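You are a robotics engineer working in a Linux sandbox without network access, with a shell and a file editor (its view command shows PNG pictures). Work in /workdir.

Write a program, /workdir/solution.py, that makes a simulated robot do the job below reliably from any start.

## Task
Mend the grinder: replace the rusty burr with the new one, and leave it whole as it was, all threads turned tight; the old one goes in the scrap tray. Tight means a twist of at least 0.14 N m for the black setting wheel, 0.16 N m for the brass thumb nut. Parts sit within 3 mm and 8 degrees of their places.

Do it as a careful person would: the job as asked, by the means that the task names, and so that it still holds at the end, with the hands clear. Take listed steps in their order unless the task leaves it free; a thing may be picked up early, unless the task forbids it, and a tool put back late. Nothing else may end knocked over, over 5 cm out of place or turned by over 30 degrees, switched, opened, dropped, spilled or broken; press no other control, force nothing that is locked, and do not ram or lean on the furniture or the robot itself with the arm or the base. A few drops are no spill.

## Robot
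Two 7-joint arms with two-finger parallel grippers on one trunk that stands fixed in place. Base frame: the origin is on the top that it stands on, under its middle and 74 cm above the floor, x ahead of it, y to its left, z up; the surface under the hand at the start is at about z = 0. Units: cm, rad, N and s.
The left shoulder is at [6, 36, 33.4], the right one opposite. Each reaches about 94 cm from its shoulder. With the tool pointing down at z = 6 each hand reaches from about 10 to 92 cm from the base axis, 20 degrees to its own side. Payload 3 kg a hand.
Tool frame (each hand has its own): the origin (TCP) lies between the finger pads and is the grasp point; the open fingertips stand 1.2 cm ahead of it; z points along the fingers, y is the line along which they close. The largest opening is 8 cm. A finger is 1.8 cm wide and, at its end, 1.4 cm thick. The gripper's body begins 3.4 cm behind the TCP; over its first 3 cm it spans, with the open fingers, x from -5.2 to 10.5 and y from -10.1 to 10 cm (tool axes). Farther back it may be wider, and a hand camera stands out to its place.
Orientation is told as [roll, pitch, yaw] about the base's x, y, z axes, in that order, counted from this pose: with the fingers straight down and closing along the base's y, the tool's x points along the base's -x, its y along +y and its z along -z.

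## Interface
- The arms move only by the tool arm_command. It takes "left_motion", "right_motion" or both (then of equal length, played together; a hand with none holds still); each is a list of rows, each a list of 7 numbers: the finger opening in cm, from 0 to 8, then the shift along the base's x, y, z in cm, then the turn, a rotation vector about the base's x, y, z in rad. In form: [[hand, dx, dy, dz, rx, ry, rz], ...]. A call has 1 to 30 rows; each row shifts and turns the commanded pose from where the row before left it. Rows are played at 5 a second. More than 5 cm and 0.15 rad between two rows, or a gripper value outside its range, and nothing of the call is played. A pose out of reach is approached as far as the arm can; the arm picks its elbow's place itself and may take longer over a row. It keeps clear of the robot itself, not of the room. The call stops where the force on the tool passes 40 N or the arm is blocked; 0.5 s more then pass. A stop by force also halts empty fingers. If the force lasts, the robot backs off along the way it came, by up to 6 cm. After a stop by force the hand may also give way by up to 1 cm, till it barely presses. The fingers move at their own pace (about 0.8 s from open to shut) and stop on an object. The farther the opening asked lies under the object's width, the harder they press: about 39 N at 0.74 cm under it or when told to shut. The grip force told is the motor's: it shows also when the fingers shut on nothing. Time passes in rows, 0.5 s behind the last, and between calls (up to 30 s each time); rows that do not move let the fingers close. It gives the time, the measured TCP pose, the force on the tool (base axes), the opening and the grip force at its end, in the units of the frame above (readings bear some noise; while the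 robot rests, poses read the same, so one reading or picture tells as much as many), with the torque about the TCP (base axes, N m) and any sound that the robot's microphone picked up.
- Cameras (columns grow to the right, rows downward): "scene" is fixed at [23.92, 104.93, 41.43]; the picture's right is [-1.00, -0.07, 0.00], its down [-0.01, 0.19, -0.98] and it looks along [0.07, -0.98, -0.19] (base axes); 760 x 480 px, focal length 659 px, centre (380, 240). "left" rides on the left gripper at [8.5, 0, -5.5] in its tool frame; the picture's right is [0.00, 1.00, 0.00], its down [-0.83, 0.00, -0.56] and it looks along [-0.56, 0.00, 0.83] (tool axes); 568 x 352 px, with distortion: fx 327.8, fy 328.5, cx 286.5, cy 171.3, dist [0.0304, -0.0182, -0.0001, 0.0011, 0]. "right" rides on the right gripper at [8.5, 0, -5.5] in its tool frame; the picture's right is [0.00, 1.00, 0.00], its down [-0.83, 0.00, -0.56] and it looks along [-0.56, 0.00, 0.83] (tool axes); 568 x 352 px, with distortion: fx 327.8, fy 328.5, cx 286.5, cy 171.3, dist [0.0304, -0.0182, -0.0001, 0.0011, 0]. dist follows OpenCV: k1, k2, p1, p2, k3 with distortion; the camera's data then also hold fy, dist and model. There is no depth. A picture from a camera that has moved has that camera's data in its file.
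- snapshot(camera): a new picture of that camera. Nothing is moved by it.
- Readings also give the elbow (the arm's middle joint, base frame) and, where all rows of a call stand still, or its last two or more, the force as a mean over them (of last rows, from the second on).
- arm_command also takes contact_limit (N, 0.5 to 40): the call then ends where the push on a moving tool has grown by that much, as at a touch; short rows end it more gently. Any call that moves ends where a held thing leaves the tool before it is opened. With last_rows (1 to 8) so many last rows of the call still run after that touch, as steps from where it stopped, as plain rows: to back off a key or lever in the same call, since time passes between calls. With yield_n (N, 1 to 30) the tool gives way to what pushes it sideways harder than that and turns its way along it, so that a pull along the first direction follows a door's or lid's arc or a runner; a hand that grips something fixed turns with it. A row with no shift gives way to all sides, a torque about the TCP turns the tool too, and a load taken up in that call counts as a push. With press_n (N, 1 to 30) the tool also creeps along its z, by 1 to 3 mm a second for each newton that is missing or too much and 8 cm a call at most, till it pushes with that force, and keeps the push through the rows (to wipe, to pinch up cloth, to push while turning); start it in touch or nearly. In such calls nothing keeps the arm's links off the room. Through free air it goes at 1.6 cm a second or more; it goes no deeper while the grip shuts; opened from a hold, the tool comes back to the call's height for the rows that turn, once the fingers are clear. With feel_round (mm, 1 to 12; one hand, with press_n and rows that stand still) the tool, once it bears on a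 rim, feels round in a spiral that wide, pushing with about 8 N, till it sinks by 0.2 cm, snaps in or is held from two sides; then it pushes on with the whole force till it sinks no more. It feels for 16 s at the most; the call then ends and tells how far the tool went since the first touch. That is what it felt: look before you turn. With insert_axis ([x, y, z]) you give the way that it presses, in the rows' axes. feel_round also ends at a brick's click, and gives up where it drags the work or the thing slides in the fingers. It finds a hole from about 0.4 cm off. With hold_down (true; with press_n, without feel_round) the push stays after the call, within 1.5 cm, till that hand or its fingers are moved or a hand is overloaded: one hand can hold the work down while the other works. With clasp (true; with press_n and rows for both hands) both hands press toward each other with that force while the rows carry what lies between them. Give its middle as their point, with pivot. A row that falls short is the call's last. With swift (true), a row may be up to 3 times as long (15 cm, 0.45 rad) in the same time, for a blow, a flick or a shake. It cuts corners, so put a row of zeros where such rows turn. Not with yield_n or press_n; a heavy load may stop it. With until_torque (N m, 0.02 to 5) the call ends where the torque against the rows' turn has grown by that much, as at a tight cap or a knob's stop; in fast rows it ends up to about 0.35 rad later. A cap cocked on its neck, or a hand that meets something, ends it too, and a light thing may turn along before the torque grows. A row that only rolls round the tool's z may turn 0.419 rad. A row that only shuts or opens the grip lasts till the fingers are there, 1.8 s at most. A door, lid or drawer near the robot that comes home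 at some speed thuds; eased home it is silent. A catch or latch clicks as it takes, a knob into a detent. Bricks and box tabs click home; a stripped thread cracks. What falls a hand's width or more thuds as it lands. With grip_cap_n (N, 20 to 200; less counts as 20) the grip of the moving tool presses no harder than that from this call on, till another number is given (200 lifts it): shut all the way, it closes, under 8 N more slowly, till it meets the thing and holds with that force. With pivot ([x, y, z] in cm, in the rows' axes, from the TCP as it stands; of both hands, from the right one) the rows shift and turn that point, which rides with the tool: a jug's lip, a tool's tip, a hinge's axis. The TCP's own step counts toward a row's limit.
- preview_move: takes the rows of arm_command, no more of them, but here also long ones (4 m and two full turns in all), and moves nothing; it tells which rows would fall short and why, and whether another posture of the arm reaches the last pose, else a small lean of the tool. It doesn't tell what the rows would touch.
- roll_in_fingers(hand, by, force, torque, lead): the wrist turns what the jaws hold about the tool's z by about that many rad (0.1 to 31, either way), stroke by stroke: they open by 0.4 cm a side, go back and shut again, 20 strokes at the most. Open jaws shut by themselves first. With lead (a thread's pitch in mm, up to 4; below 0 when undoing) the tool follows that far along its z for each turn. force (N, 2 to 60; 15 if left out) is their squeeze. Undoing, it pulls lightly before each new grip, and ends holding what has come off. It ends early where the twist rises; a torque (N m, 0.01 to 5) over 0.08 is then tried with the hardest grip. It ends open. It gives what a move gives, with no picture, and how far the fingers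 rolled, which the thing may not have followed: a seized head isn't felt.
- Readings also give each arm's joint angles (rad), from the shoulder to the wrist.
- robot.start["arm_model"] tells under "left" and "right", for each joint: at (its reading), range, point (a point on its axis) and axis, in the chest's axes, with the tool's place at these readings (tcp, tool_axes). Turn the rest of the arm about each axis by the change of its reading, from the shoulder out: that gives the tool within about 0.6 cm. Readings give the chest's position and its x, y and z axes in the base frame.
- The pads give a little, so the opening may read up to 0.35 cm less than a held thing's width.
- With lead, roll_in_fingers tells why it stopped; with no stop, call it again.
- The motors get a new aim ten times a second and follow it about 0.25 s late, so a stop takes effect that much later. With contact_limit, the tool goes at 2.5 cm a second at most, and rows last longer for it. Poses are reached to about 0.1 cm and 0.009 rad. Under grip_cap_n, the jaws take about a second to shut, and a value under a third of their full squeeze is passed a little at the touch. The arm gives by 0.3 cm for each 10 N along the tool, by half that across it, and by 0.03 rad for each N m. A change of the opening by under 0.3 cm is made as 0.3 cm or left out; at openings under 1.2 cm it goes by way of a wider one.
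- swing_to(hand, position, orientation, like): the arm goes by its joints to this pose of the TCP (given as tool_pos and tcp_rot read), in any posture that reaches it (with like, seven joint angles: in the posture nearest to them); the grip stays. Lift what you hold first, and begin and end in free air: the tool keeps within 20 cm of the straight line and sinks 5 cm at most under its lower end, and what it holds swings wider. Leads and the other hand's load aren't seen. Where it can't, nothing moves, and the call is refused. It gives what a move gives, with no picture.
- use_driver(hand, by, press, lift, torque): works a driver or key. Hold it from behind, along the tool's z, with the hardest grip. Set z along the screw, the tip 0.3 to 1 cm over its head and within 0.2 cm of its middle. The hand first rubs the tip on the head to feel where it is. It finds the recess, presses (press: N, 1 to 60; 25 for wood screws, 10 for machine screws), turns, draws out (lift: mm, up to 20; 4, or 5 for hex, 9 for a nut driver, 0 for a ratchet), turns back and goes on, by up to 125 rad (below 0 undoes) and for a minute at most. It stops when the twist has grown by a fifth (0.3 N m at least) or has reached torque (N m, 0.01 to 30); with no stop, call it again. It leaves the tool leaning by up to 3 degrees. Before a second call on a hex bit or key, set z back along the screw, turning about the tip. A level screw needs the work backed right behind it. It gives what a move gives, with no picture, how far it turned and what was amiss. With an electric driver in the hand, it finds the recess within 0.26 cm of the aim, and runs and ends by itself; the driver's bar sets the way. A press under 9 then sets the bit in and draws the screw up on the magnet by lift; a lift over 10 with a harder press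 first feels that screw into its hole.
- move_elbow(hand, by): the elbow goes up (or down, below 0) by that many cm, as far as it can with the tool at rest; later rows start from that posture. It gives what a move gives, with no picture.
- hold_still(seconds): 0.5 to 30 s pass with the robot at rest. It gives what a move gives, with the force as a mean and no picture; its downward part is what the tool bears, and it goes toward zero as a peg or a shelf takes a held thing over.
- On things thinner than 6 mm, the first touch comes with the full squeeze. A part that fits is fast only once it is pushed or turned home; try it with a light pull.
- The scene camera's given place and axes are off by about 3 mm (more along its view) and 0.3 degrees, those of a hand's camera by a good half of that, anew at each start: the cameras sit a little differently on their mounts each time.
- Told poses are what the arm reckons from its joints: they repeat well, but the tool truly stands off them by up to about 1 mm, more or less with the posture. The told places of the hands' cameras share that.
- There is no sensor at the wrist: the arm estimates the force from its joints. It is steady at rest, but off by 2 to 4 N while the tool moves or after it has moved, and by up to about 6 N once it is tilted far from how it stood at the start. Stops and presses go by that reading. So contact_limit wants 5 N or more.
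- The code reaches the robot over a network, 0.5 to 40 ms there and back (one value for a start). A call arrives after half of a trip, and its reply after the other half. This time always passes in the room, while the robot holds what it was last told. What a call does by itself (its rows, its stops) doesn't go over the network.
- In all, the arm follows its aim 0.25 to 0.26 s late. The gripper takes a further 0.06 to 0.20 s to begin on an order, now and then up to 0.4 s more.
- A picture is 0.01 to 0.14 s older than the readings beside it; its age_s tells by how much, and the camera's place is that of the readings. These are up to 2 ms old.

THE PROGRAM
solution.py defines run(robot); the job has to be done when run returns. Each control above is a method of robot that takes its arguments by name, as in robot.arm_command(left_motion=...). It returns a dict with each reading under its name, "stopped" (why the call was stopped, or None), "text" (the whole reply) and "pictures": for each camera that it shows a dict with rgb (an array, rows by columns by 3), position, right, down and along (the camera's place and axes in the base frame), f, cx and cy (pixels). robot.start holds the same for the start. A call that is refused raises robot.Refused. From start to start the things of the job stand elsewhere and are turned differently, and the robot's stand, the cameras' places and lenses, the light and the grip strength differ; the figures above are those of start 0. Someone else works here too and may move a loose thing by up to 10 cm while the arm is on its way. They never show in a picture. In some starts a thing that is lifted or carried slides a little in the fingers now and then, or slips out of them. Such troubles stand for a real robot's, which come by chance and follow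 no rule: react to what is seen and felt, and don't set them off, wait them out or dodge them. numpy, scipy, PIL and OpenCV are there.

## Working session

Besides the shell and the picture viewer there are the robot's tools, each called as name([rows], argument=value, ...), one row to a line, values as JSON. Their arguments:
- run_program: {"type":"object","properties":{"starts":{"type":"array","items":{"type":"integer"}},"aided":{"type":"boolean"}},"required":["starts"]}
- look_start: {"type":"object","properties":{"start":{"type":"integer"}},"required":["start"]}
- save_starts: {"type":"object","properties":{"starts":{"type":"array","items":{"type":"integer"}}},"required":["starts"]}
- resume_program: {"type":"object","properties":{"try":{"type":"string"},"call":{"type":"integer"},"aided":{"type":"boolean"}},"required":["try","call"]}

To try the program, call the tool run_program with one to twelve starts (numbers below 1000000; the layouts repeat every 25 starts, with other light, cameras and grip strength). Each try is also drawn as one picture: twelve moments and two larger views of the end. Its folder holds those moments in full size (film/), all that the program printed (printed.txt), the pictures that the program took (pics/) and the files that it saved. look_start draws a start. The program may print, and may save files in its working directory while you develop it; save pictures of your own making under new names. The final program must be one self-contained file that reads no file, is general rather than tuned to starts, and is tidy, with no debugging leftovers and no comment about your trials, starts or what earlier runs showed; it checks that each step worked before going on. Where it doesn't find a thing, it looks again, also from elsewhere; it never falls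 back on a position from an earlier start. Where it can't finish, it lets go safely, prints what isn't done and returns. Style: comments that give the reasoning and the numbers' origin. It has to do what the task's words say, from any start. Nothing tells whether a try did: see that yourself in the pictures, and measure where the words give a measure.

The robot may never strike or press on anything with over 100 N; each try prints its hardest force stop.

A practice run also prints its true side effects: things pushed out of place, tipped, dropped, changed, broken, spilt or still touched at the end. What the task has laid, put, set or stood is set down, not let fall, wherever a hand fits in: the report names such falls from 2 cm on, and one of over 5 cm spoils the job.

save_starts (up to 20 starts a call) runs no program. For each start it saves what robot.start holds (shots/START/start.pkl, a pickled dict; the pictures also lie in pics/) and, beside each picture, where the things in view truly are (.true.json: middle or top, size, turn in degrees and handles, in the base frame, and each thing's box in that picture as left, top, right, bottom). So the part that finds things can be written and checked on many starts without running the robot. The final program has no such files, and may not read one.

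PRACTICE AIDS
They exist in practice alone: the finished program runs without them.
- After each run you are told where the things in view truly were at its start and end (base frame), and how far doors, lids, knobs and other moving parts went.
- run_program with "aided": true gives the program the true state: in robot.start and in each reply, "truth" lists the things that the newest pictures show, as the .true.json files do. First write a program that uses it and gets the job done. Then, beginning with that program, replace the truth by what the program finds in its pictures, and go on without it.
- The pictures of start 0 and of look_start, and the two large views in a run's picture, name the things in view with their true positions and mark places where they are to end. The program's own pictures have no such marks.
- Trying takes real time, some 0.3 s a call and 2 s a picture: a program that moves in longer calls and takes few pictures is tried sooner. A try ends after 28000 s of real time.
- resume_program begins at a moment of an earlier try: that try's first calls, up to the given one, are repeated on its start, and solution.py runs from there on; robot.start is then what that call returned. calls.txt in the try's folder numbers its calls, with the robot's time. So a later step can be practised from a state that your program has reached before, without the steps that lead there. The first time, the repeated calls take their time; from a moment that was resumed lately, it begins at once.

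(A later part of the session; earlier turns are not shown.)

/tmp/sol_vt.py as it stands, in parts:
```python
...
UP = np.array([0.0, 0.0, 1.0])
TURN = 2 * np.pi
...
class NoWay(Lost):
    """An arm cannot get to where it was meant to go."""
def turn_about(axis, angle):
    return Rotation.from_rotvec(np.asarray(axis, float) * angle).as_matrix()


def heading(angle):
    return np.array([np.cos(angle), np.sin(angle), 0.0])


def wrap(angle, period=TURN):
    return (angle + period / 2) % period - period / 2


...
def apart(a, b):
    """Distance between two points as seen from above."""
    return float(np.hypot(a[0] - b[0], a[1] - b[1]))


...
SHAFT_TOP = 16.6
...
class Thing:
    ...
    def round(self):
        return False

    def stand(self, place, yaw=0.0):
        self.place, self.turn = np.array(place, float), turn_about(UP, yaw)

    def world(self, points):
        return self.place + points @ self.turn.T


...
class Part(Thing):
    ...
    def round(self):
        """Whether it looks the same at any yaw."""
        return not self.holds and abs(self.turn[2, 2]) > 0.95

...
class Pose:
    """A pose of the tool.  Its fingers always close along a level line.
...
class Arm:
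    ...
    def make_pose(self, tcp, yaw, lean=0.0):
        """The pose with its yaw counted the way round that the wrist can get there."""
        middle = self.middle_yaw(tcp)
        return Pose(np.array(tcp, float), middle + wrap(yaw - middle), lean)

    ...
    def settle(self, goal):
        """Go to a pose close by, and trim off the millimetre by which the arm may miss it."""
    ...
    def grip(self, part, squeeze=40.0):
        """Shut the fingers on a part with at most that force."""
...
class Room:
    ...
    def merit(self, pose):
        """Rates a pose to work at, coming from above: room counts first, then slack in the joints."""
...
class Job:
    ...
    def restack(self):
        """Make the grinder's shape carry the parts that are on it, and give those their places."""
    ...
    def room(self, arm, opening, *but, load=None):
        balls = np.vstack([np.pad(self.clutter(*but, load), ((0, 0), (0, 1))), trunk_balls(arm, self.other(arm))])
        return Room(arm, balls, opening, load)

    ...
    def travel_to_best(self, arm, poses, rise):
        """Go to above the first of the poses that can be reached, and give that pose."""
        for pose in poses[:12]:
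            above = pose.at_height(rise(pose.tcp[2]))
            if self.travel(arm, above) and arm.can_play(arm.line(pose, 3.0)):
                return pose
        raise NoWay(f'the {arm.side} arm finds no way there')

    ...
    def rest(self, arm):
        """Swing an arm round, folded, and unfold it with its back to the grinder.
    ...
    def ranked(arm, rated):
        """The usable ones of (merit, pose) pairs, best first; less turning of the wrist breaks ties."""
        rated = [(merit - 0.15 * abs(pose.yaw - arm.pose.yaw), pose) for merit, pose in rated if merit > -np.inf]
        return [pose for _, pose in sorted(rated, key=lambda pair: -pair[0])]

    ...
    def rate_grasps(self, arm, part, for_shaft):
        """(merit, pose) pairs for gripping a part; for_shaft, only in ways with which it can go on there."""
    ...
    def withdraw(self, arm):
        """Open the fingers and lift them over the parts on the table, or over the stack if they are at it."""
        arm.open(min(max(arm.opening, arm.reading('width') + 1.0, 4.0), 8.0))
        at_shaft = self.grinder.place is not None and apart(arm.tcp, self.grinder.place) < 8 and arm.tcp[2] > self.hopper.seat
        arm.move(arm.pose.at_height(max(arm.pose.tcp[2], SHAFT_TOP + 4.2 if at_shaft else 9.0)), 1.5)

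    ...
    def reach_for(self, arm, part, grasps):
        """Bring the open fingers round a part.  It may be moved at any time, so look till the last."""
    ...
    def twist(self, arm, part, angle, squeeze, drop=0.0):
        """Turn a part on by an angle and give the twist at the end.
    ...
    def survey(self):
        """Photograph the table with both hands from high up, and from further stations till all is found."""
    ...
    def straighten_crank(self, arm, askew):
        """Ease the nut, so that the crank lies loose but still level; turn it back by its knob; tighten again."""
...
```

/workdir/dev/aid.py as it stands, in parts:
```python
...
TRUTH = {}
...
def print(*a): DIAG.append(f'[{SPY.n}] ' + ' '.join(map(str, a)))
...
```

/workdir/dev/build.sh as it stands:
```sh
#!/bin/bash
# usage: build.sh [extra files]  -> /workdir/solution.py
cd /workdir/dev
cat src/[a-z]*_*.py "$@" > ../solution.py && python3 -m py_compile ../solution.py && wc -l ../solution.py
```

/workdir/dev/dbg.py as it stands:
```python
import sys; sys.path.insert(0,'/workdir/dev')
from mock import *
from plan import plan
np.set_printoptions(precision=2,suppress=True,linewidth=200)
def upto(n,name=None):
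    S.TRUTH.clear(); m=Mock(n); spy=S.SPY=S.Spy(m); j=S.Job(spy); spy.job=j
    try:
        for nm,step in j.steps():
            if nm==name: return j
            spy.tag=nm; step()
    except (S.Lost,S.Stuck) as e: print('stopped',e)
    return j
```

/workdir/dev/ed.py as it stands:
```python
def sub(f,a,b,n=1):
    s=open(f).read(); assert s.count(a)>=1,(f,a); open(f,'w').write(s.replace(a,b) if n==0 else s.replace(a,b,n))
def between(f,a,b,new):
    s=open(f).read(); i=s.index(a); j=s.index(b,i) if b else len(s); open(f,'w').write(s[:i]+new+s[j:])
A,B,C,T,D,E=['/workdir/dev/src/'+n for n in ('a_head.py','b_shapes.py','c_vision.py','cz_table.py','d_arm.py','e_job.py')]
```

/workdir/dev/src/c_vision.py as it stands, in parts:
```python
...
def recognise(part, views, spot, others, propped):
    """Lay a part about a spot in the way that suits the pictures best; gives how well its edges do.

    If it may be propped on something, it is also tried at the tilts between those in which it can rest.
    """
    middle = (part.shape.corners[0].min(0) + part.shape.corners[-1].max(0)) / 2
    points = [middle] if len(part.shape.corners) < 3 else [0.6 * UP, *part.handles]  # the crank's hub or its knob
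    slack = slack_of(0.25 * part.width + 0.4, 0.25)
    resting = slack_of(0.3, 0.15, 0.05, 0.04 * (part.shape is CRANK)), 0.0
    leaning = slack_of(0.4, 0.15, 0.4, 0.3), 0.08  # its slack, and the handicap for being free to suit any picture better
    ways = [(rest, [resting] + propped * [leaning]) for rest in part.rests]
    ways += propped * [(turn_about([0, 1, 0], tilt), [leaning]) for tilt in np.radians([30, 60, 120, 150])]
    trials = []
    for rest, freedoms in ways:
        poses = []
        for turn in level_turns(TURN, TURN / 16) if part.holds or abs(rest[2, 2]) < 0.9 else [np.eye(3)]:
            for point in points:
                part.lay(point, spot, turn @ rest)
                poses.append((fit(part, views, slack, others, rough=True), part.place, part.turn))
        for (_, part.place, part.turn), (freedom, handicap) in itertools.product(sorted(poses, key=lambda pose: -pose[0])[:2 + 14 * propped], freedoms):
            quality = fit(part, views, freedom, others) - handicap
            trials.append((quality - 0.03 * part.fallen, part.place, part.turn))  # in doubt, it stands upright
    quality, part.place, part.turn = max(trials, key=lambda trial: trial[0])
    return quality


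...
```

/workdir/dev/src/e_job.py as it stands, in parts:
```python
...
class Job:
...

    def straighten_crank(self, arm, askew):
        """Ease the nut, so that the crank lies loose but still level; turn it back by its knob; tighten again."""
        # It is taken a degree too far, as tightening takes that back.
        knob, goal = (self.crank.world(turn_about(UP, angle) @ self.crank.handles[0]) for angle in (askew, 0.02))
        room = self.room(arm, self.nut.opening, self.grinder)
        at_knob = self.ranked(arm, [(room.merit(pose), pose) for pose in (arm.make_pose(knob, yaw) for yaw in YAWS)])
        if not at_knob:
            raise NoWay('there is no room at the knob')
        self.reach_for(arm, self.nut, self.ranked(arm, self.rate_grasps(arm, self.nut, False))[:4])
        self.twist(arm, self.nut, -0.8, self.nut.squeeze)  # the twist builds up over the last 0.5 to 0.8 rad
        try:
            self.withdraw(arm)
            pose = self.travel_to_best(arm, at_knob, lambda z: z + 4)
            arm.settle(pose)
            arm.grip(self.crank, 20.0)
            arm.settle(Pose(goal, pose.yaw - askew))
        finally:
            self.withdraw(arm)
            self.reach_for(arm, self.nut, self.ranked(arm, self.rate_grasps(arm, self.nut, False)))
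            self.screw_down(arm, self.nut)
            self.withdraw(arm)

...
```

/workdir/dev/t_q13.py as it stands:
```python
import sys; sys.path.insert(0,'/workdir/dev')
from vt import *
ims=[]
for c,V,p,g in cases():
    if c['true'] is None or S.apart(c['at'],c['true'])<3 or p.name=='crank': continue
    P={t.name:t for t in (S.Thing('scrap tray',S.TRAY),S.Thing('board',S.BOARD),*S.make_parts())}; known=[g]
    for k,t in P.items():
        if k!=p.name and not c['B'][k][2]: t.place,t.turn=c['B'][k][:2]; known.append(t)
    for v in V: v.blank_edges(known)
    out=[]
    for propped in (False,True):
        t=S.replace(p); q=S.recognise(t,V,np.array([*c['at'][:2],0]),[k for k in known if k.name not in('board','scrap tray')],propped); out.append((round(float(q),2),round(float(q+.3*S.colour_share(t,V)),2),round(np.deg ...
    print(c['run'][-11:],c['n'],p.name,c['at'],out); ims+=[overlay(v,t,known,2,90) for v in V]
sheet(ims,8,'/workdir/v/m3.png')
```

```bash
cd /workdir; python3 - <<'E'
import sys; sys.path.insert(0,'dev')
from ed import *
sub(C,"[:2 + 14 * propped]","[:2 + 2 * propped]")
sub(C,"""    ways += propped * [(turn_about([0, 1, 0], tilt), [leaning]) for tilt in np.radians([30, 60, 120, 150])]
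""","""    ways += propped * [(turn_about([0, 1, 0], tilt), [leaning]) for tilt in np.radians([30, 60, 120, 150])
                       if np.cos(tilt) > min(rest[2, 2] for rest in part.rests)]
""")
E
python3 dev/t_prop.py | tail -4; sed -i 's/np.array(\[\*c\[.at.\]\[:2\],0\])/np.array([*c["at"][:2],7.04*(c["at"][2]>7)])/' dev/t_q13.py; python3 dev/t_q13.py | grep burr; cat > /tmp/t2.py <<'E'
import sys; sys.path.insert(0,'/workdir/dev')
from dbg import *
for n in map(int,sys.argv[1:]):
    j=upto(n,'take off the thumb nut'); arm=j.mechanic; c=j.crank; room=j.room(arm,j.nut.opening,j.grinder); room2=j.room(arm,3.0,j.grinder)
    knob=sum(room.merit(arm.make_pose(c.world(c.handles[0]),y))>-np.inf for y in S.YAWS)
    bar=[[round(float(room2.merit(arm.make_pose(c.world(np.array([x,0,c.grip])),c.yaw+h))),1) for h in (0,np.pi)] for x in (2.5,3.5,4.7)]
    print(n%25,'knob',knob,'bar',bar)
E
dev/build.sh aid.py; (OMP_NUM_THREADS=1 python3 /tmp/t2.py 25 26 27 28 29 30 31 32 33 34 35 > /tmp/o1 2>&1 & OMP_NUM_THREADS=1 python3 /tmp/t2.py 36 37 38 39 40 41 42 43 44 45 46 49 > /tmp/o2 2>&1; wait); cat /tmp/o1 /tmp/o2 | cut -c1-150
```

```text
(194, 222) 0.6 True [ 35.41 -17.04   1.37] 76 [-0.74 -0.63  0.24] 0.50 low -0.26 1.1s
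(226, 230) 0.62 True [ 35.28 -17.24   1.19] 58 [0.13 0.84 0.53] 0.61 low -0.43 0.8s
(198, 194) 0.56 True [ 35.24 -17.25   1.55] 59 [0.14 0.84 0.52] 0.61 low -0.08 0.7s
(222, 230) 0.62 True [ 35.24 -17.08   1.48] 61 [0.13 0.86 0.49] 0.62 low -0.15 0.8s
028_start44 401 new burr [16.7 24.6  8.6] [(0.19, 0.48, 90), (0.19, 0.48, 90)]
028_start44 415 new burr [25.  17.   8.5] [(0.2, 0.44, 90), (0.22, 0.48, 120)]
028_start44 424 new burr [23.9 24.4  8.4] [(0.13, 0.43, 120), (0.13, 0.43, 120)]
029_start74 71 new burr [ 18.9 -17.4   8.7] [(0.2, 0.41, 120), (0.2, 0.41, 120)]
029_start74 91 new burr [ 12.9 -23.9   8.7] [(0.18, 0.47, 120), (0.18, 0.47, 120)]
029_start74 100 new burr [ 18.2 -19.8   8.7] [(0.31, 0.58, 90), (0.31, 0.58, 90)]
029_start74 120 new burr [ 13.  -23.9   8.7] [(0.17, 0.46, 120), (0.17, 0.46, 120)]
029_start74 129 new burr [ 19.1 -17.7   8.7] [(0.19, 0.38, 90), (0.19, 0.38, 90)]
029_start74 153 new burr [ 14.4 -22.2   8.7] [(0.29, 0.54, 90), (0.29, 0.54, 90)]
029_start74 163 new burr [ 18.2 -17.9   8.5] [(0.18, 0.37, 90), (0.2, 0.46, 90)]
1974 ../solution.py
0 knob 21 bar [[5.8, 5.8], [5.8, 5.8], [5.8, 5.8]]
1 knob 21 bar [[5.8, 5.8], [5.8, 5.8], [5.8, 5.8]]
2 knob 21 bar [[5.8, 5.8], [5.8, 5.8], [5.8, 5.8]]
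3 knob 21 bar [[5.8, -inf], [5.8, -inf], [5.8, -inf]]
4 knob 21 bar [[5.8, 5.3], [5.8, 5.3], [5.8, 5.3]]
5 knob 0 bar [[3.8, 3.8], [-inf, -inf], [-inf, -inf]]
6 knob 21 bar [[5.8, 5.8], [5.8, 5.8], [5.8, 5.8]]
7 knob 21 bar [[5.5, 5.8], [5.5, 5.8], [5.5, 5.8]]
8 knob 21 bar [[5.8, 4.3], [5.8, 4.3], [5.8, 4.4]]
9 knob 21 bar [[5.8, 4.9], [5.8, 5.0], [5.8, 5.0]]
10 knob 22 bar [[-inf, 5.8], [-inf, 5.8], [-inf, 5.8]]
11 knob 21 bar [[5.8, 5.0], [5.8, 5.0], [5.8, 5.0]]
12 knob 21 bar [[4.9, 5.8], [4.9, 5.8], [4.9, 5.8]]
13 knob 0 bar [[4.7, 4.7], [4.0, 4.0], [-inf, -inf]]
14 knob 21 bar [[5.8, 5.8], [5.8, 5.8], [5.8, 5.8]]
15 knob 21 bar [[5.8, 5.8], [5.8, 5.8], [5.8, 5.8]]
16 knob 22 bar [[5.8, 4.5], [5.8, 4.5], [5.8, 4.6]]
17 knob 21 bar [[-inf, 5.8], [-inf, 5.8], [-inf, 5.8]]
18 knob 21 bar [[5.8, 5.7], [5.8, 5.7], [5.8, 5.7]]
19 knob 21 bar [[4.6, 5.8], [4.6, 5.8], [4.5, 5.8]]
20 knob 21 bar [[5.8, 5.1], [5.8, 5.1], [5.8, 4.6]]
21 knob 22 bar [[5.8, 5.7], [5.8, 5.7], [5.8, 5.7]]
24 knob 21 bar [[3.9, 3.9], [3.9, 3.9], [3.8, 3.8]]
```

```bash
cd /workdir; python3 - <<'E'
import sys; sys.path.insert(0,'dev')
from ed import *
between(E,"    def straighten_crank(self","        finally:",'''    def straighten_crank(self, arm, askew):
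        """Ease the nut, so that the crank lies loose but still level; turn it back by its bar; tighten again."""
        bar = replace(self.crank, turn=turn_about(UP, askew) @ self.crank.turn, width=1.28)
        room = self.room(arm, self.nut.opening, self.grinder)
        # The fingers fit between the nut and the knob; the farther out, the finer they can turn it.
        poses = [arm.make_pose(bar.world(np.array([x, 0, bar.grip])), bar.yaw + hold) for x in (2.6, 3.5, 4.4) for hold in (0, np.pi)]
        at_bar = self.ranked(arm, [(room.merit(pose) + apart(pose.tcp, bar.place), pose) for pose in poses])
        if not at_bar:
            raise NoWay('there is no room to turn the crank')
        self.reach_for(arm, self.nut, self.ranked(arm, self.rate_grasps(arm, self.nut, False))[:4])
        self.twist(arm, self.nut, -0.8, self.nut.squeeze)  # the twist builds up over the last 0.5 to 0.8 rad
        try:
            self.withdraw(arm)
            pose = self.travel_to_best(arm, at_bar, lambda z: SHAFT_TOP + 4.2)
            arm.settle(pose)
            arm.grip(bar, 20.0)
            back = 0.02 - askew  # a degree too far, as tightening takes that back
            arm.settle(Pose(bar.place + turn_about(UP, back) @ (pose.tcp - bar.place), pose.yaw + back))
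''')
E
cat > dev/res.py <<'E'


# ======================= practice only: skew the crank on purpose, or go on from start 122's slip =======================
class Res(Job):
    def skew(self):
        arm = self.mechanic; a = self.inspect(arm); self.crank.turn = turn_about(UP, -0.13) @ self.crank.turn
        self.straighten_crank(arm, a + 0.13); print('skewed', TRUTH['crank']['yaw'], TRUTH['grinder body']['yaw'])
    def inspect(self, arm):
        a = Job.inspect(self, arm); print('askew %.1f' % np.degrees(a), TRUTH['crank']['yaw'] - TRUTH['grinder body']['yaw'], TRUTH['grinder body']['centre']); return a
    def find_crank_side(self, views):
        if self.crank.mounted: return Job.find_crank_side(self, views)
        y = np.radians(-44); self.grinder.stand(self.grinder.place, y + wrap(self.grinder.yaw - y, TURN / 4)); self.restack()
    def restore(self):
        for p in (self.nut, self.crank, self.wheel): p.mounted = False
        self.nut.stand([35.25, -18.9, 0]); self.crank.stand(np.array([33.6, -30, 0]) - 3.585 * heading(np.radians(-15)), np.radians(-15)); self.wheel.stand([36, -17, 0])
        self.survey(); self.missing.append(self.wheel)
    def steps(self):
        steps = list(Job.steps(self))
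        if self.robot.start['time_s'] > 10:
            yield 'restore', self.restore; yield from steps[3:]
        else:
            yield steps[0]; yield 'skew', self.skew; yield steps[-1]
JOB = Res
E
dev/build.sh aid.py res.py; sed -n 140,158p runs/032_start122/calls.txt | tr '\n' ';'
```

```text
1999 ../solution.py
140 210.5 s arm_command;141 213.4 s arm_command;142 214.5 s arm_command;143 217.4 s arm_command;144 218.3 s arm_command;145 221.2 s arm_command;146 222.1 s arm_command;147 225.0 s arm_command;148 225.9 s arm_command;149 228.8 s arm_command;150 229.7 s arm_command;151 232.6 s arm_command;152 233.3 s arm_command;153 235.6 s arm_command;154 237.3 s preview_move;155 238.8 s arm_command;156 239.9 s arm_command;157 240.6 s arm_command;158 240.9 s preview_move;
```

run_program(starts=[5,13,3,10], aided=true)

```text
start 5: the program ran to its end; ended at 330 s after 302 calls; force stops 0; side effects: none; picture: runs/033_start5/film.png
truly, at the start (base frame, cm): grinder body middle [11.9, 15.6, 8.3], turned -116.0 degrees; brass hopper middle [11.9, 15.6, 10.0], turned -116.0 degrees; crank middle [10.4, 12.3, 16.3], turned -116.0 degrees; black setting wheel middle [11.9, 15.6, 13.7], turned -116.0 degrees; brass thumb nut middle [11.9, 15.6, 16.4], turned -116.0 degrees; scrap top [31.9, -22.7, 0.4], turned -89.0 degrees; coffee maker water tank middle [79.0, 5.2, 27.7], turned 180.0 degrees; coffee maker power button middle [82.0, 12.5, 37.2], slid to -0.0 (shut 0.0, open 0.3); capsule coffee maker middle [79.0, 15.0, 28.5], turned 180.0 degrees; capsule coffee maker plug middle [88.0, -9.4, 27.5], turned 180.0 degrees; capsule coffee maker cord middle [84.3, -6.0, 18.9]; spice grinder leaflet middle [55.0, 3.0, 13.3], turned -89.0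 degrees; mild coffee capsule middle [75.7, 44.2, 18.8], turned 179.0 degrees; mild coffee capsule middle [75.6, 40.4, 18.8], turned 179.0 degrees; dark coffee capsule middle [79.5, 44.2, 18.8], turned 179.0 degrees; dark coffee capsule middle [79.5, 40.5, 18.8], turned 180.0 degrees
truly, at the end (base frame, cm): grinder body middle [12.0, 15.6, 8.3], turned -116.0 degrees; new burr middle [31.6, 32.9, 1.9], turned 3.0 degrees; brass hopper middle [12.0, 15.6, 10.0], turned -116.0 degrees; crank middle [10.3, 12.4, 16.3], turned -117.0 degrees; black setting wheel middle [12.0, 15.6, 13.7], turned -112.0 degrees; brass thumb nut middle [12.0, 15.6, 16.4], turned 169.0 degrees; rusty burr middle [12.0, 15.6, 9.0], turned -116.0 degrees; scrap top [31.9, -22.7, 0.4], turned -89.0 degrees; spares board middle [29.4, 32.7, 0.5], turned -124.0 degrees
truly, parts that move: coffee maker power button slides from 0 (shut) to 3 (open) mm: -0 at the start, -0 to -0 on the way, -0 at the end
STOPPED check the work: the crank stays 1 degrees out of line

start 13: the program ran to its end; ended at 207 s after 178 calls; force stops 0; side effects: none; picture: runs/033_start13/film.png
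truly, at the start (base frame, cm): grinder body middle [13.2, 16.3, 8.3], turned -138.0 degrees; new burr middle [36.5, 33.0, 1.9], turned 69.0 degrees; brass hopper middle [13.2, 16.3, 10.0], turned -138.0 degrees; crank middle [10.5, 13.9, 16.3], turned -138.0 degrees; black setting wheel middle [13.2, 16.3, 13.7], turned -138.0 degrees; brass thumb nut middle [13.2, 16.3, 16.4], turned -138.0 degrees; rusty burr middle [13.2, 16.3, 9.0], turned -138.0 degrees; scrap top [33.5, -21.4, 0.4], turned -87.0 degrees; coffee maker water tank middle [79.0, 5.2, 27.7], turned 180.0 degrees; coffee maker lid middle [79.0, 22.1, 39.9], turned to -0.0 degrees (shut 0.0, open 85.0); capsule coffee maker middle [79.0, 15.0, 28.5], turned 180.0 degrees; spice grinder leaflet middle [56.4, 5.7, 13.3], turned -90.0 degrees; mild coffee capsule middle [75.7, 44.2, 18.8], turned 179.0 degrees; mild coffee capsule middle [75.6, 40.4, 18.8], turned 179.0 degrees; capsule coffee maker plug middle [88.0, -9.4, 27.5], turned 180.0 degrees; capsule coffee maker cord middle [84.3, -6.0, 18.9]
truly, at the end (base frame, cm): grinder body middle [13.2, 16.3, 8.3], turned -138.0 degrees; new burr middle [36.5, 33.0, 1.9], turned 69.0 degrees; brass hopper middle [13.3, 16.3, 10.0], turned -138.0 degrees; crank middle [10.5, 13.9, 16.3], turned -139.0 degrees; black setting wheel middle [13.2, 16.3, 13.7], turned -133.0 degrees; brass thumb nut middle [13.2, 16.3, 16.4], turned 153.0 degrees; rusty burr middle [13.3, 16.3, 9.0], turned -138.0 degrees; scrap top [33.5, -21.4, 0.4], turned -87.0 degrees; spares board middle [33.9, 32.7, 0.5], turned -104.0 degrees; spice grinder leaflet middle [56.4, 5.7, 13.3], turned -90.0 degrees
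truly, parts that move: coffee maker lid turns from 0 (shut) to 85 (open) degrees: -0 at the start, -0 to -0 on the way, -0 at the end
DONE cpu 22

start 3: the program ran to its end; ended at 395 s after 373 calls; force stops 0; side effects: none; picture: runs/033_start3/film.png
truly, at the start (base frame, cm): grinder body middle [25.0, -4.4, 8.3], turned -97.0 degrees; new burr middle [9.8, 8.4, 1.9], turned -47.0 degrees; brass hopper middle [25.0, -4.4, 10.0], turned -97.0 degrees; crank middle [24.5, -8.1, 16.3], turned -97.0 degrees; black setting wheel middle [25.0, -4.4, 13.7], turned -97.0 degrees; brass thumb nut middle [25.0, -4.4, 16.4], turned -97.0 degrees; scrap top [52.8, -26.1, 0.4], turned -43.0 degrees; coffee maker water tank middle [66.3, 24.2, 27.7], turned -135.0 degrees; coffee maker power button middle [63.3, 31.5, 37.2], slid to -0.0 (shut 0.0, open 0.3); capsule coffee maker middle [59.4, 31.1, 28.5], turned -135.0 degrees; coffee maker lid middle [54.3, 36.2, 39.9], turned to -0.0 degrees (shut 0.0, open 85.0); capsule coffee maker cord middle [78.0, 20.0, 18.9]; capsule coffee maker plug middle [83.0, 20.2, 27.5], turned -135.0 degrees; spice grinder leaflet middle [53.8, 1.3, 13.3], turned -40.0 degrees; frother jug middle [74.2, 40.2, 26.0], turned 45.0 degrees; milk frother middle [75.7, 41.7, 18.8], turned -135.0 degrees
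truly, at the end (base frame, cm): grinder body middle [25.0, -4.4, 8.3], turned -97.0 degrees; new burr middle [9.8, 8.4, 1.9], turned -47.0 degrees; brass hopper middle [25.0, -4.4, 10.0], turned -97.0 degrees; crank middle [24.3, -8.0, 16.3], turned -101.0 degrees; black setting wheel middle [25.0, -4.4, 13.7], turned -94.0 degrees; brass thumb nut middle [25.0, -4.4, 16.4], turned -168.0 degrees; rusty burr middle [25.0, -4.4, 9.0], turned -97.0 degrees; scrap top [52.8, -26.1, 0.4], turned -43.0 degrees; spares board middle [12.6, 9.8, 0.5], turned -23.0 degrees; spice grinder leaflet middle [53.8, 1.3, 13.3], turned -40.0 degrees
truly, parts that move: coffee maker power button slides from 0 (shut) to 3 (open) mm: -0 at the start, -0 to -0 on the way, -0 at the end; coffee maker lid turns from 0 (shut) to 85 (open) degrees: -0 at the start, -0 to -0 on the way, -0 at the end
STOPPED check the work: the crank stays 4 degrees out of line

start 10: the program ran to its end; ended at 194 s after 168 calls; force stops 0; side effects: none; picture: runs/033_start10/film.png
truly, at the start (base frame, cm): grinder body middle [22.4, 20.1, 8.3], turned -57.0 degrees; new burr middle [41.5, 36.8, 1.9], turned 155.0 degrees; brass hopper middle [22.4, 20.1, 10.0], turned -57.0 degrees; crank middle [24.4, 17.0, 16.3], turned -57.0 degrees; black setting wheel middle [22.4, 20.1, 13.7], turned -57.0 degrees; brass thumb nut middle [22.4, 20.1, 16.4], turned -57.0 degrees; scrap top [37.7, -19.0, 0.4], turned -94.0 degrees; spice grinder leaflet middle [59.2, 15.2, 13.3], turned -99.0 degrees; coffee maker brew button middle [81.0, 17.5, 37.2], slid to -0.0 (shut 0.0, open 0.3); coffee maker water tank middle [84.0, 10.2, 27.7], turned 180.0 degrees; capsule coffee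 maker middle [84.0, 20.0, 28.5], turned 180.0 degrees; spares board middle [38.7, 35.0, 0.5], turned -98.0 degrees; capsule coffee maker cord middle [89.3, -1.0, 18.9]; coffee maker lid middle [84.0, 27.1, 39.9], turned to -0.0 degrees (shut 0.0, open 85.0); scrap tray middle [37.7, -19.0, 1.1], turned -94.0 degrees
truly, at the end (base frame, cm): grinder body middle [22.4, 20.1, 8.3], turned -57.0 degrees; new burr middle [41.5, 36.8, 1.9], turned 155.0 degrees; brass hopper middle [22.4, 20.1, 10.0], turned -57.0 degrees; crank middle [24.3, 17.0, 16.3], turned -59.0 degrees; black setting wheel middle [22.4, 20.1, 13.7], turned -52.0 degrees; brass thumb nut middle [22.4, 20.1, 16.4], turned -114.0 degrees; rusty burr middle [22.4, 20.1, 9.0], turned -57.0 degrees; scrap top [37.7, -19.0, 0.4], turned -94.0 degrees; spares board middle [38.7, 35.0, 0.5], turned -98.0 degrees; spice grinder leaflet middle [59.2, 15.2, 13.3], turned -99.0 degrees
truly, parts that move: coffee maker brew button slides from 0 (shut) to 3 (open) mm: -0 at the start, -0 to -0 on the way, -0 at the end; coffee maker lid turns from 0 (shut) to 85 (open) degrees: -0 at the start, -0 to -0 on the way, -0 at the end
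DONE cpu 21
```

```bash
cd /workdir; for s in 5 13 3 10; do echo "== $s"; grep -n -i -E "askew|skewed|STOP|DONE" runs/033_start$s/diag.txt | head -20; done; grep -n "def straighten_crank" -A75 dev/src/e_job.py
```

```text
== 5
2:[43] askew -0.1 0.0 [11.9, 15.6, 8.3]
4:[102] skewed -122.0 -116.0
6:[110] askew -5.5 -6.0 [12.0, 15.6, 8.3]
8:[182] askew -5.4 -6.0 [12.0, 15.6, 8.3]
10:[239] askew -2.9 -3.0 [12.0, 15.6, 8.3]
12:[298] askew -1.2 -1.0 [12.0, 15.6, 8.3]
13:[302] STOPPED check the work: the crank stays 1 degrees out of line
== 13
2:[42] askew 0.3 0.0 [13.2, 16.3, 8.3]
4:[105] skewed -143.0 -138.0
6:[113] askew -4.9 -5.0 [13.2, 16.3, 8.3]
8:[178] askew -0.5 -1.0 [13.2, 16.3, 8.3]
10:[178] DONE cpu 22
== 3
2:[42] askew 0.1 0.0 [25.0, -4.4, 8.3]
4:[106] skewed -104.0 -97.0
6:[114] askew -6.3 -7.0 [25.0, -4.4, 8.3]
8:[189] askew -2.5 -3.0 [25.0, -4.4, 8.3]
10:[286] askew -3.7 -4.0 [25.0, -4.4, 8.3]
12:[369] askew -3.6 -4.0 [25.0, -4.4, 8.3]
13:[373] STOPPED check the work: the crank stays 4 degrees out of line
== 10
2:[42] askew 0.3 0.0 [22.4, 20.1, 8.3]
4:[98] skewed -64.0 -57.0
6:[106] askew -7.1 -7.0 [22.4, 20.1, 8.3]
8:[168] askew -1.3 -2.0 [22.4, 20.1, 8.3]
10:[168] DONE cpu 21
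767:    def straighten_crank(self, arm, askew):
768-        """Ease the nut, so that the crank lies loose but still level; turn it back by its bar; tighten again."""
769-        bar = replace(self.crank, turn=turn_about(UP, askew) @ self.crank.turn, width=1.28)
770-        room = self.room(arm, self.nut.opening, self.grinder)
771-        # The fingers fit between the nut and the knob; the farther out, the finer they can turn it.
772-        poses = [arm.make_pose(bar.world(np.array([x, 0, bar.grip])), bar.yaw + hold) for x in (2.6, 3.5, 4.4) for hold in (0, np.pi)]
773-        at_bar = self.ranked(arm, [(room.merit(pose) + apart(pose.tcp, bar.place), pose) for pose in poses])
774-        if not at_bar:
775-            raise NoWay('there is no room to turn the crank')
776-        self.reach_for(arm, self.nut, self.ranked(arm, self.rate_grasps(arm, self.nut, False))[:4])
777-        self.twist(arm, self.nut, -0.8, self.nut.squeeze)  # the twist builds up over the last 0.5 to 0.8 rad
778-        try:
779-            self.withdraw(arm)
780-            pose = self.travel_to_best(arm, at_bar, lambda z: SHAFT_TOP + 4.2)
781-            arm.settle(pose)
782-            arm.grip(bar, 20.0)
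783-            back = 0.02 - askew  # a degree too far, as tightening takes that back
784-            arm.settle(Pose(bar.place + turn_about(UP, back) @ (pose.tcp - bar.place), pose.yaw + back))
785-        finally:
786-            self.withdraw(arm)
787-            self.reach_for(arm, self.nut, self.ranked(arm, self.rate_grasps(arm, self.nut, False)))
788-            self.screw_down(arm, self.nut)
789-            self.withdraw(arm)
790-
791-    def check(self):
792-        """The crank's square hole has 6 degrees of play, and the nut may drag it through that as it comes down."""
793-        arm = self.mechanic
794-        self.use(arm)
795-        askew = self.inspect(arm)
796-        for _ in range(3):
797-            if abs(askew) * self.crank.handles[0][0] < 0.3:  # even the knob is within the task's 3 mm
798-                return
799-            self.straighten_crank(arm, askew)
800-            askew = self.inspect(arm)
801-        raise Stuck(f'the crank stays {abs(np.degrees(askew)):.0f} degrees out of line')
802-
803-    def let_go(self):
804-        """Leave things safe: stand down whatever is held, if need be right below, and lift the hands clear."""
805-        def lower(arm):
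806-            if arm.load:
807-                arm.move(arm.pose.at_height(1.5), 0.4, contact_limit=6)
808-
809-        for arm, action in itertools.product(self.arms, (self.stand_down, lower, self.withdraw)):
810-            try:
811-                action(arm)
812-            except (Lost, Stuck, self.robot.Refused) as trouble:
813-                print(f'While letting go: {trouble}.')
814-
815-
816-def run(robot):
817-    job = Job(robot)
818-    steps = list(job.steps())
819-    for done, (_, step) in enumerate(steps):
820-        try:
821-            step()
822-        except Exception as trouble:  # whatever it is, nothing is to be left hanging in the fingers
823-            job.let_go()
824-            print(f'Stopped: {trouble}.  Not done: ' + '; '.join(name for name, _ in steps[done:]) + '.')
825-            return
826-    print('The grinder is mended.')
```

```bash
cd /workdir; grep -n "def straighten_crank" -A45 /tmp/src_032/e_job.py; cat dev/res.py; wc -l dev/src/*
```

```text
763:    def straighten_crank(self, arm, askew):
764-        """Ease the nut, so that the crank lies loose but still level; turn it back by its knob; tighten again."""
765-        # It is taken a degree too far, as tightening takes that back.
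766-        knob, goal = (self.crank.world(turn_about(UP, angle) @ self.crank.handles[0]) for angle in (askew, 0.02))
767-        room = self.room(arm, self.nut.opening, self.grinder)
768-        at_knob = self.ranked(arm, [(room.merit(pose), pose) for pose in (arm.make_pose(knob, yaw) for yaw in YAWS)])
769-        if not at_knob:
770-            raise NoWay('there is no room at the knob')
771-        self.reach_for(arm, self.nut, self.ranked(arm, self.rate_grasps(arm, self.nut, False))[:4])
772-        self.twist(arm, self.nut, -0.8, self.nut.squeeze)  # the twist builds up over the last 0.5 to 0.8 rad
773-        try:
774-            self.withdraw(arm)
775-            pose = self.travel_to_best(arm, at_knob, lambda z: z + 4)
776-            arm.settle(pose)
777-            arm.grip(self.crank, 20.0)
778-            arm.settle(Pose(goal, pose.yaw - askew))
779-        finally:
780-            self.withdraw(arm)
781-            self.reach_for(arm, self.nut, self.ranked(arm, self.rate_grasps(arm, self.nut, False)))
782-            self.screw_down(arm, self.nut)
783-            self.withdraw(arm)
784-
785-    def check(self):
786-        """The crank's square hole has 6 degrees of play, and the nut may drag it through that as it comes down."""
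787-        arm = self.mechanic
788-        self.use(arm)
789-        askew = self.inspect(arm)
790-        for _ in range(3):
791-            if abs(askew) * self.crank.handles[0][0] < 0.3:  # even the knob is within the task's 3 mm
792-                return
793-            self.straighten_crank(arm, askew)
794-            askew = self.inspect(arm)
795-        raise Stuck(f'the crank stays {abs(np.degrees(askew)):.0f} degrees out of line')
796-
797-    def let_go(self):
798-        """Leave things safe: stand down whatever is held, if need be right below, and lift the hands clear."""
799-        def lower(arm):
800-            if arm.load:
801-                arm.move(arm.pose.at_height(1.5), 0.4, contact_limit=6)
802-
803-        for arm, action in itertools.product(self.arms, (self.stand_down, lower, self.withdraw)):
804-            try:
805-                action(arm)
806-            except (Lost, Stuck, self.robot.Refused) as trouble:
807-                print(f'While letting go: {trouble}.')
808-


# ======================= practice only: skew the crank on purpose, or go on from start 122's slip =======================
class Res(Job):
    def skew(self):
        arm = self.mechanic; a = self.inspect(arm); self.crank.turn = turn_about(UP, -0.13) @ self.crank.turn
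        self.straighten_crank(arm, a + 0.13); print('skewed', TRUTH['crank']['yaw'], TRUTH['grinder body']['yaw'])
    def inspect(self, arm):
        a = Job.inspect(self, arm); print('askew %.1f' % np.degrees(a), TRUTH['crank']['yaw'] - TRUTH['grinder body']['yaw'], TRUTH['grinder body']['centre']); return a
    def find_crank_side(self, views):
        if self.crank.mounted: return Job.find_crank_side(self, views)
        y = np.radians(-44); self.grinder.stand(self.grinder.place, y + wrap(self.grinder.yaw - y, TURN / 4)); self.restack()
    def restore(self):
        for p in (self.nut, self.crank, self.wheel): p.mounted = False
        self.nut.stand([35.25, -18.9, 0]); self.crank.stand(np.array([33.6, -30, 0]) - 3.585 * heading(np.radians(-15)), np.radians(-15)); self.wheel.stand([36, -17, 0])
        self.survey(); self.missing.append(self.wheel)
    def steps(self):
        steps = list(Job.steps(self))
        if self.robot.start['time_s'] > 10:
            yield 'restore', self.restore; yield from steps[3:]
        else:
            yield steps[0]; yield 'skew', self.skew; yield steps[-1]
JOB = Res
    60 dev/src/a_head.py
   216 dev/src/b_shapes.py
   309 dev/src/c_vision.py
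    77 dev/src/cz_table.py
   414 dev/src/d_arm.py
   826 dev/src/e_job.py
  1902 total
```

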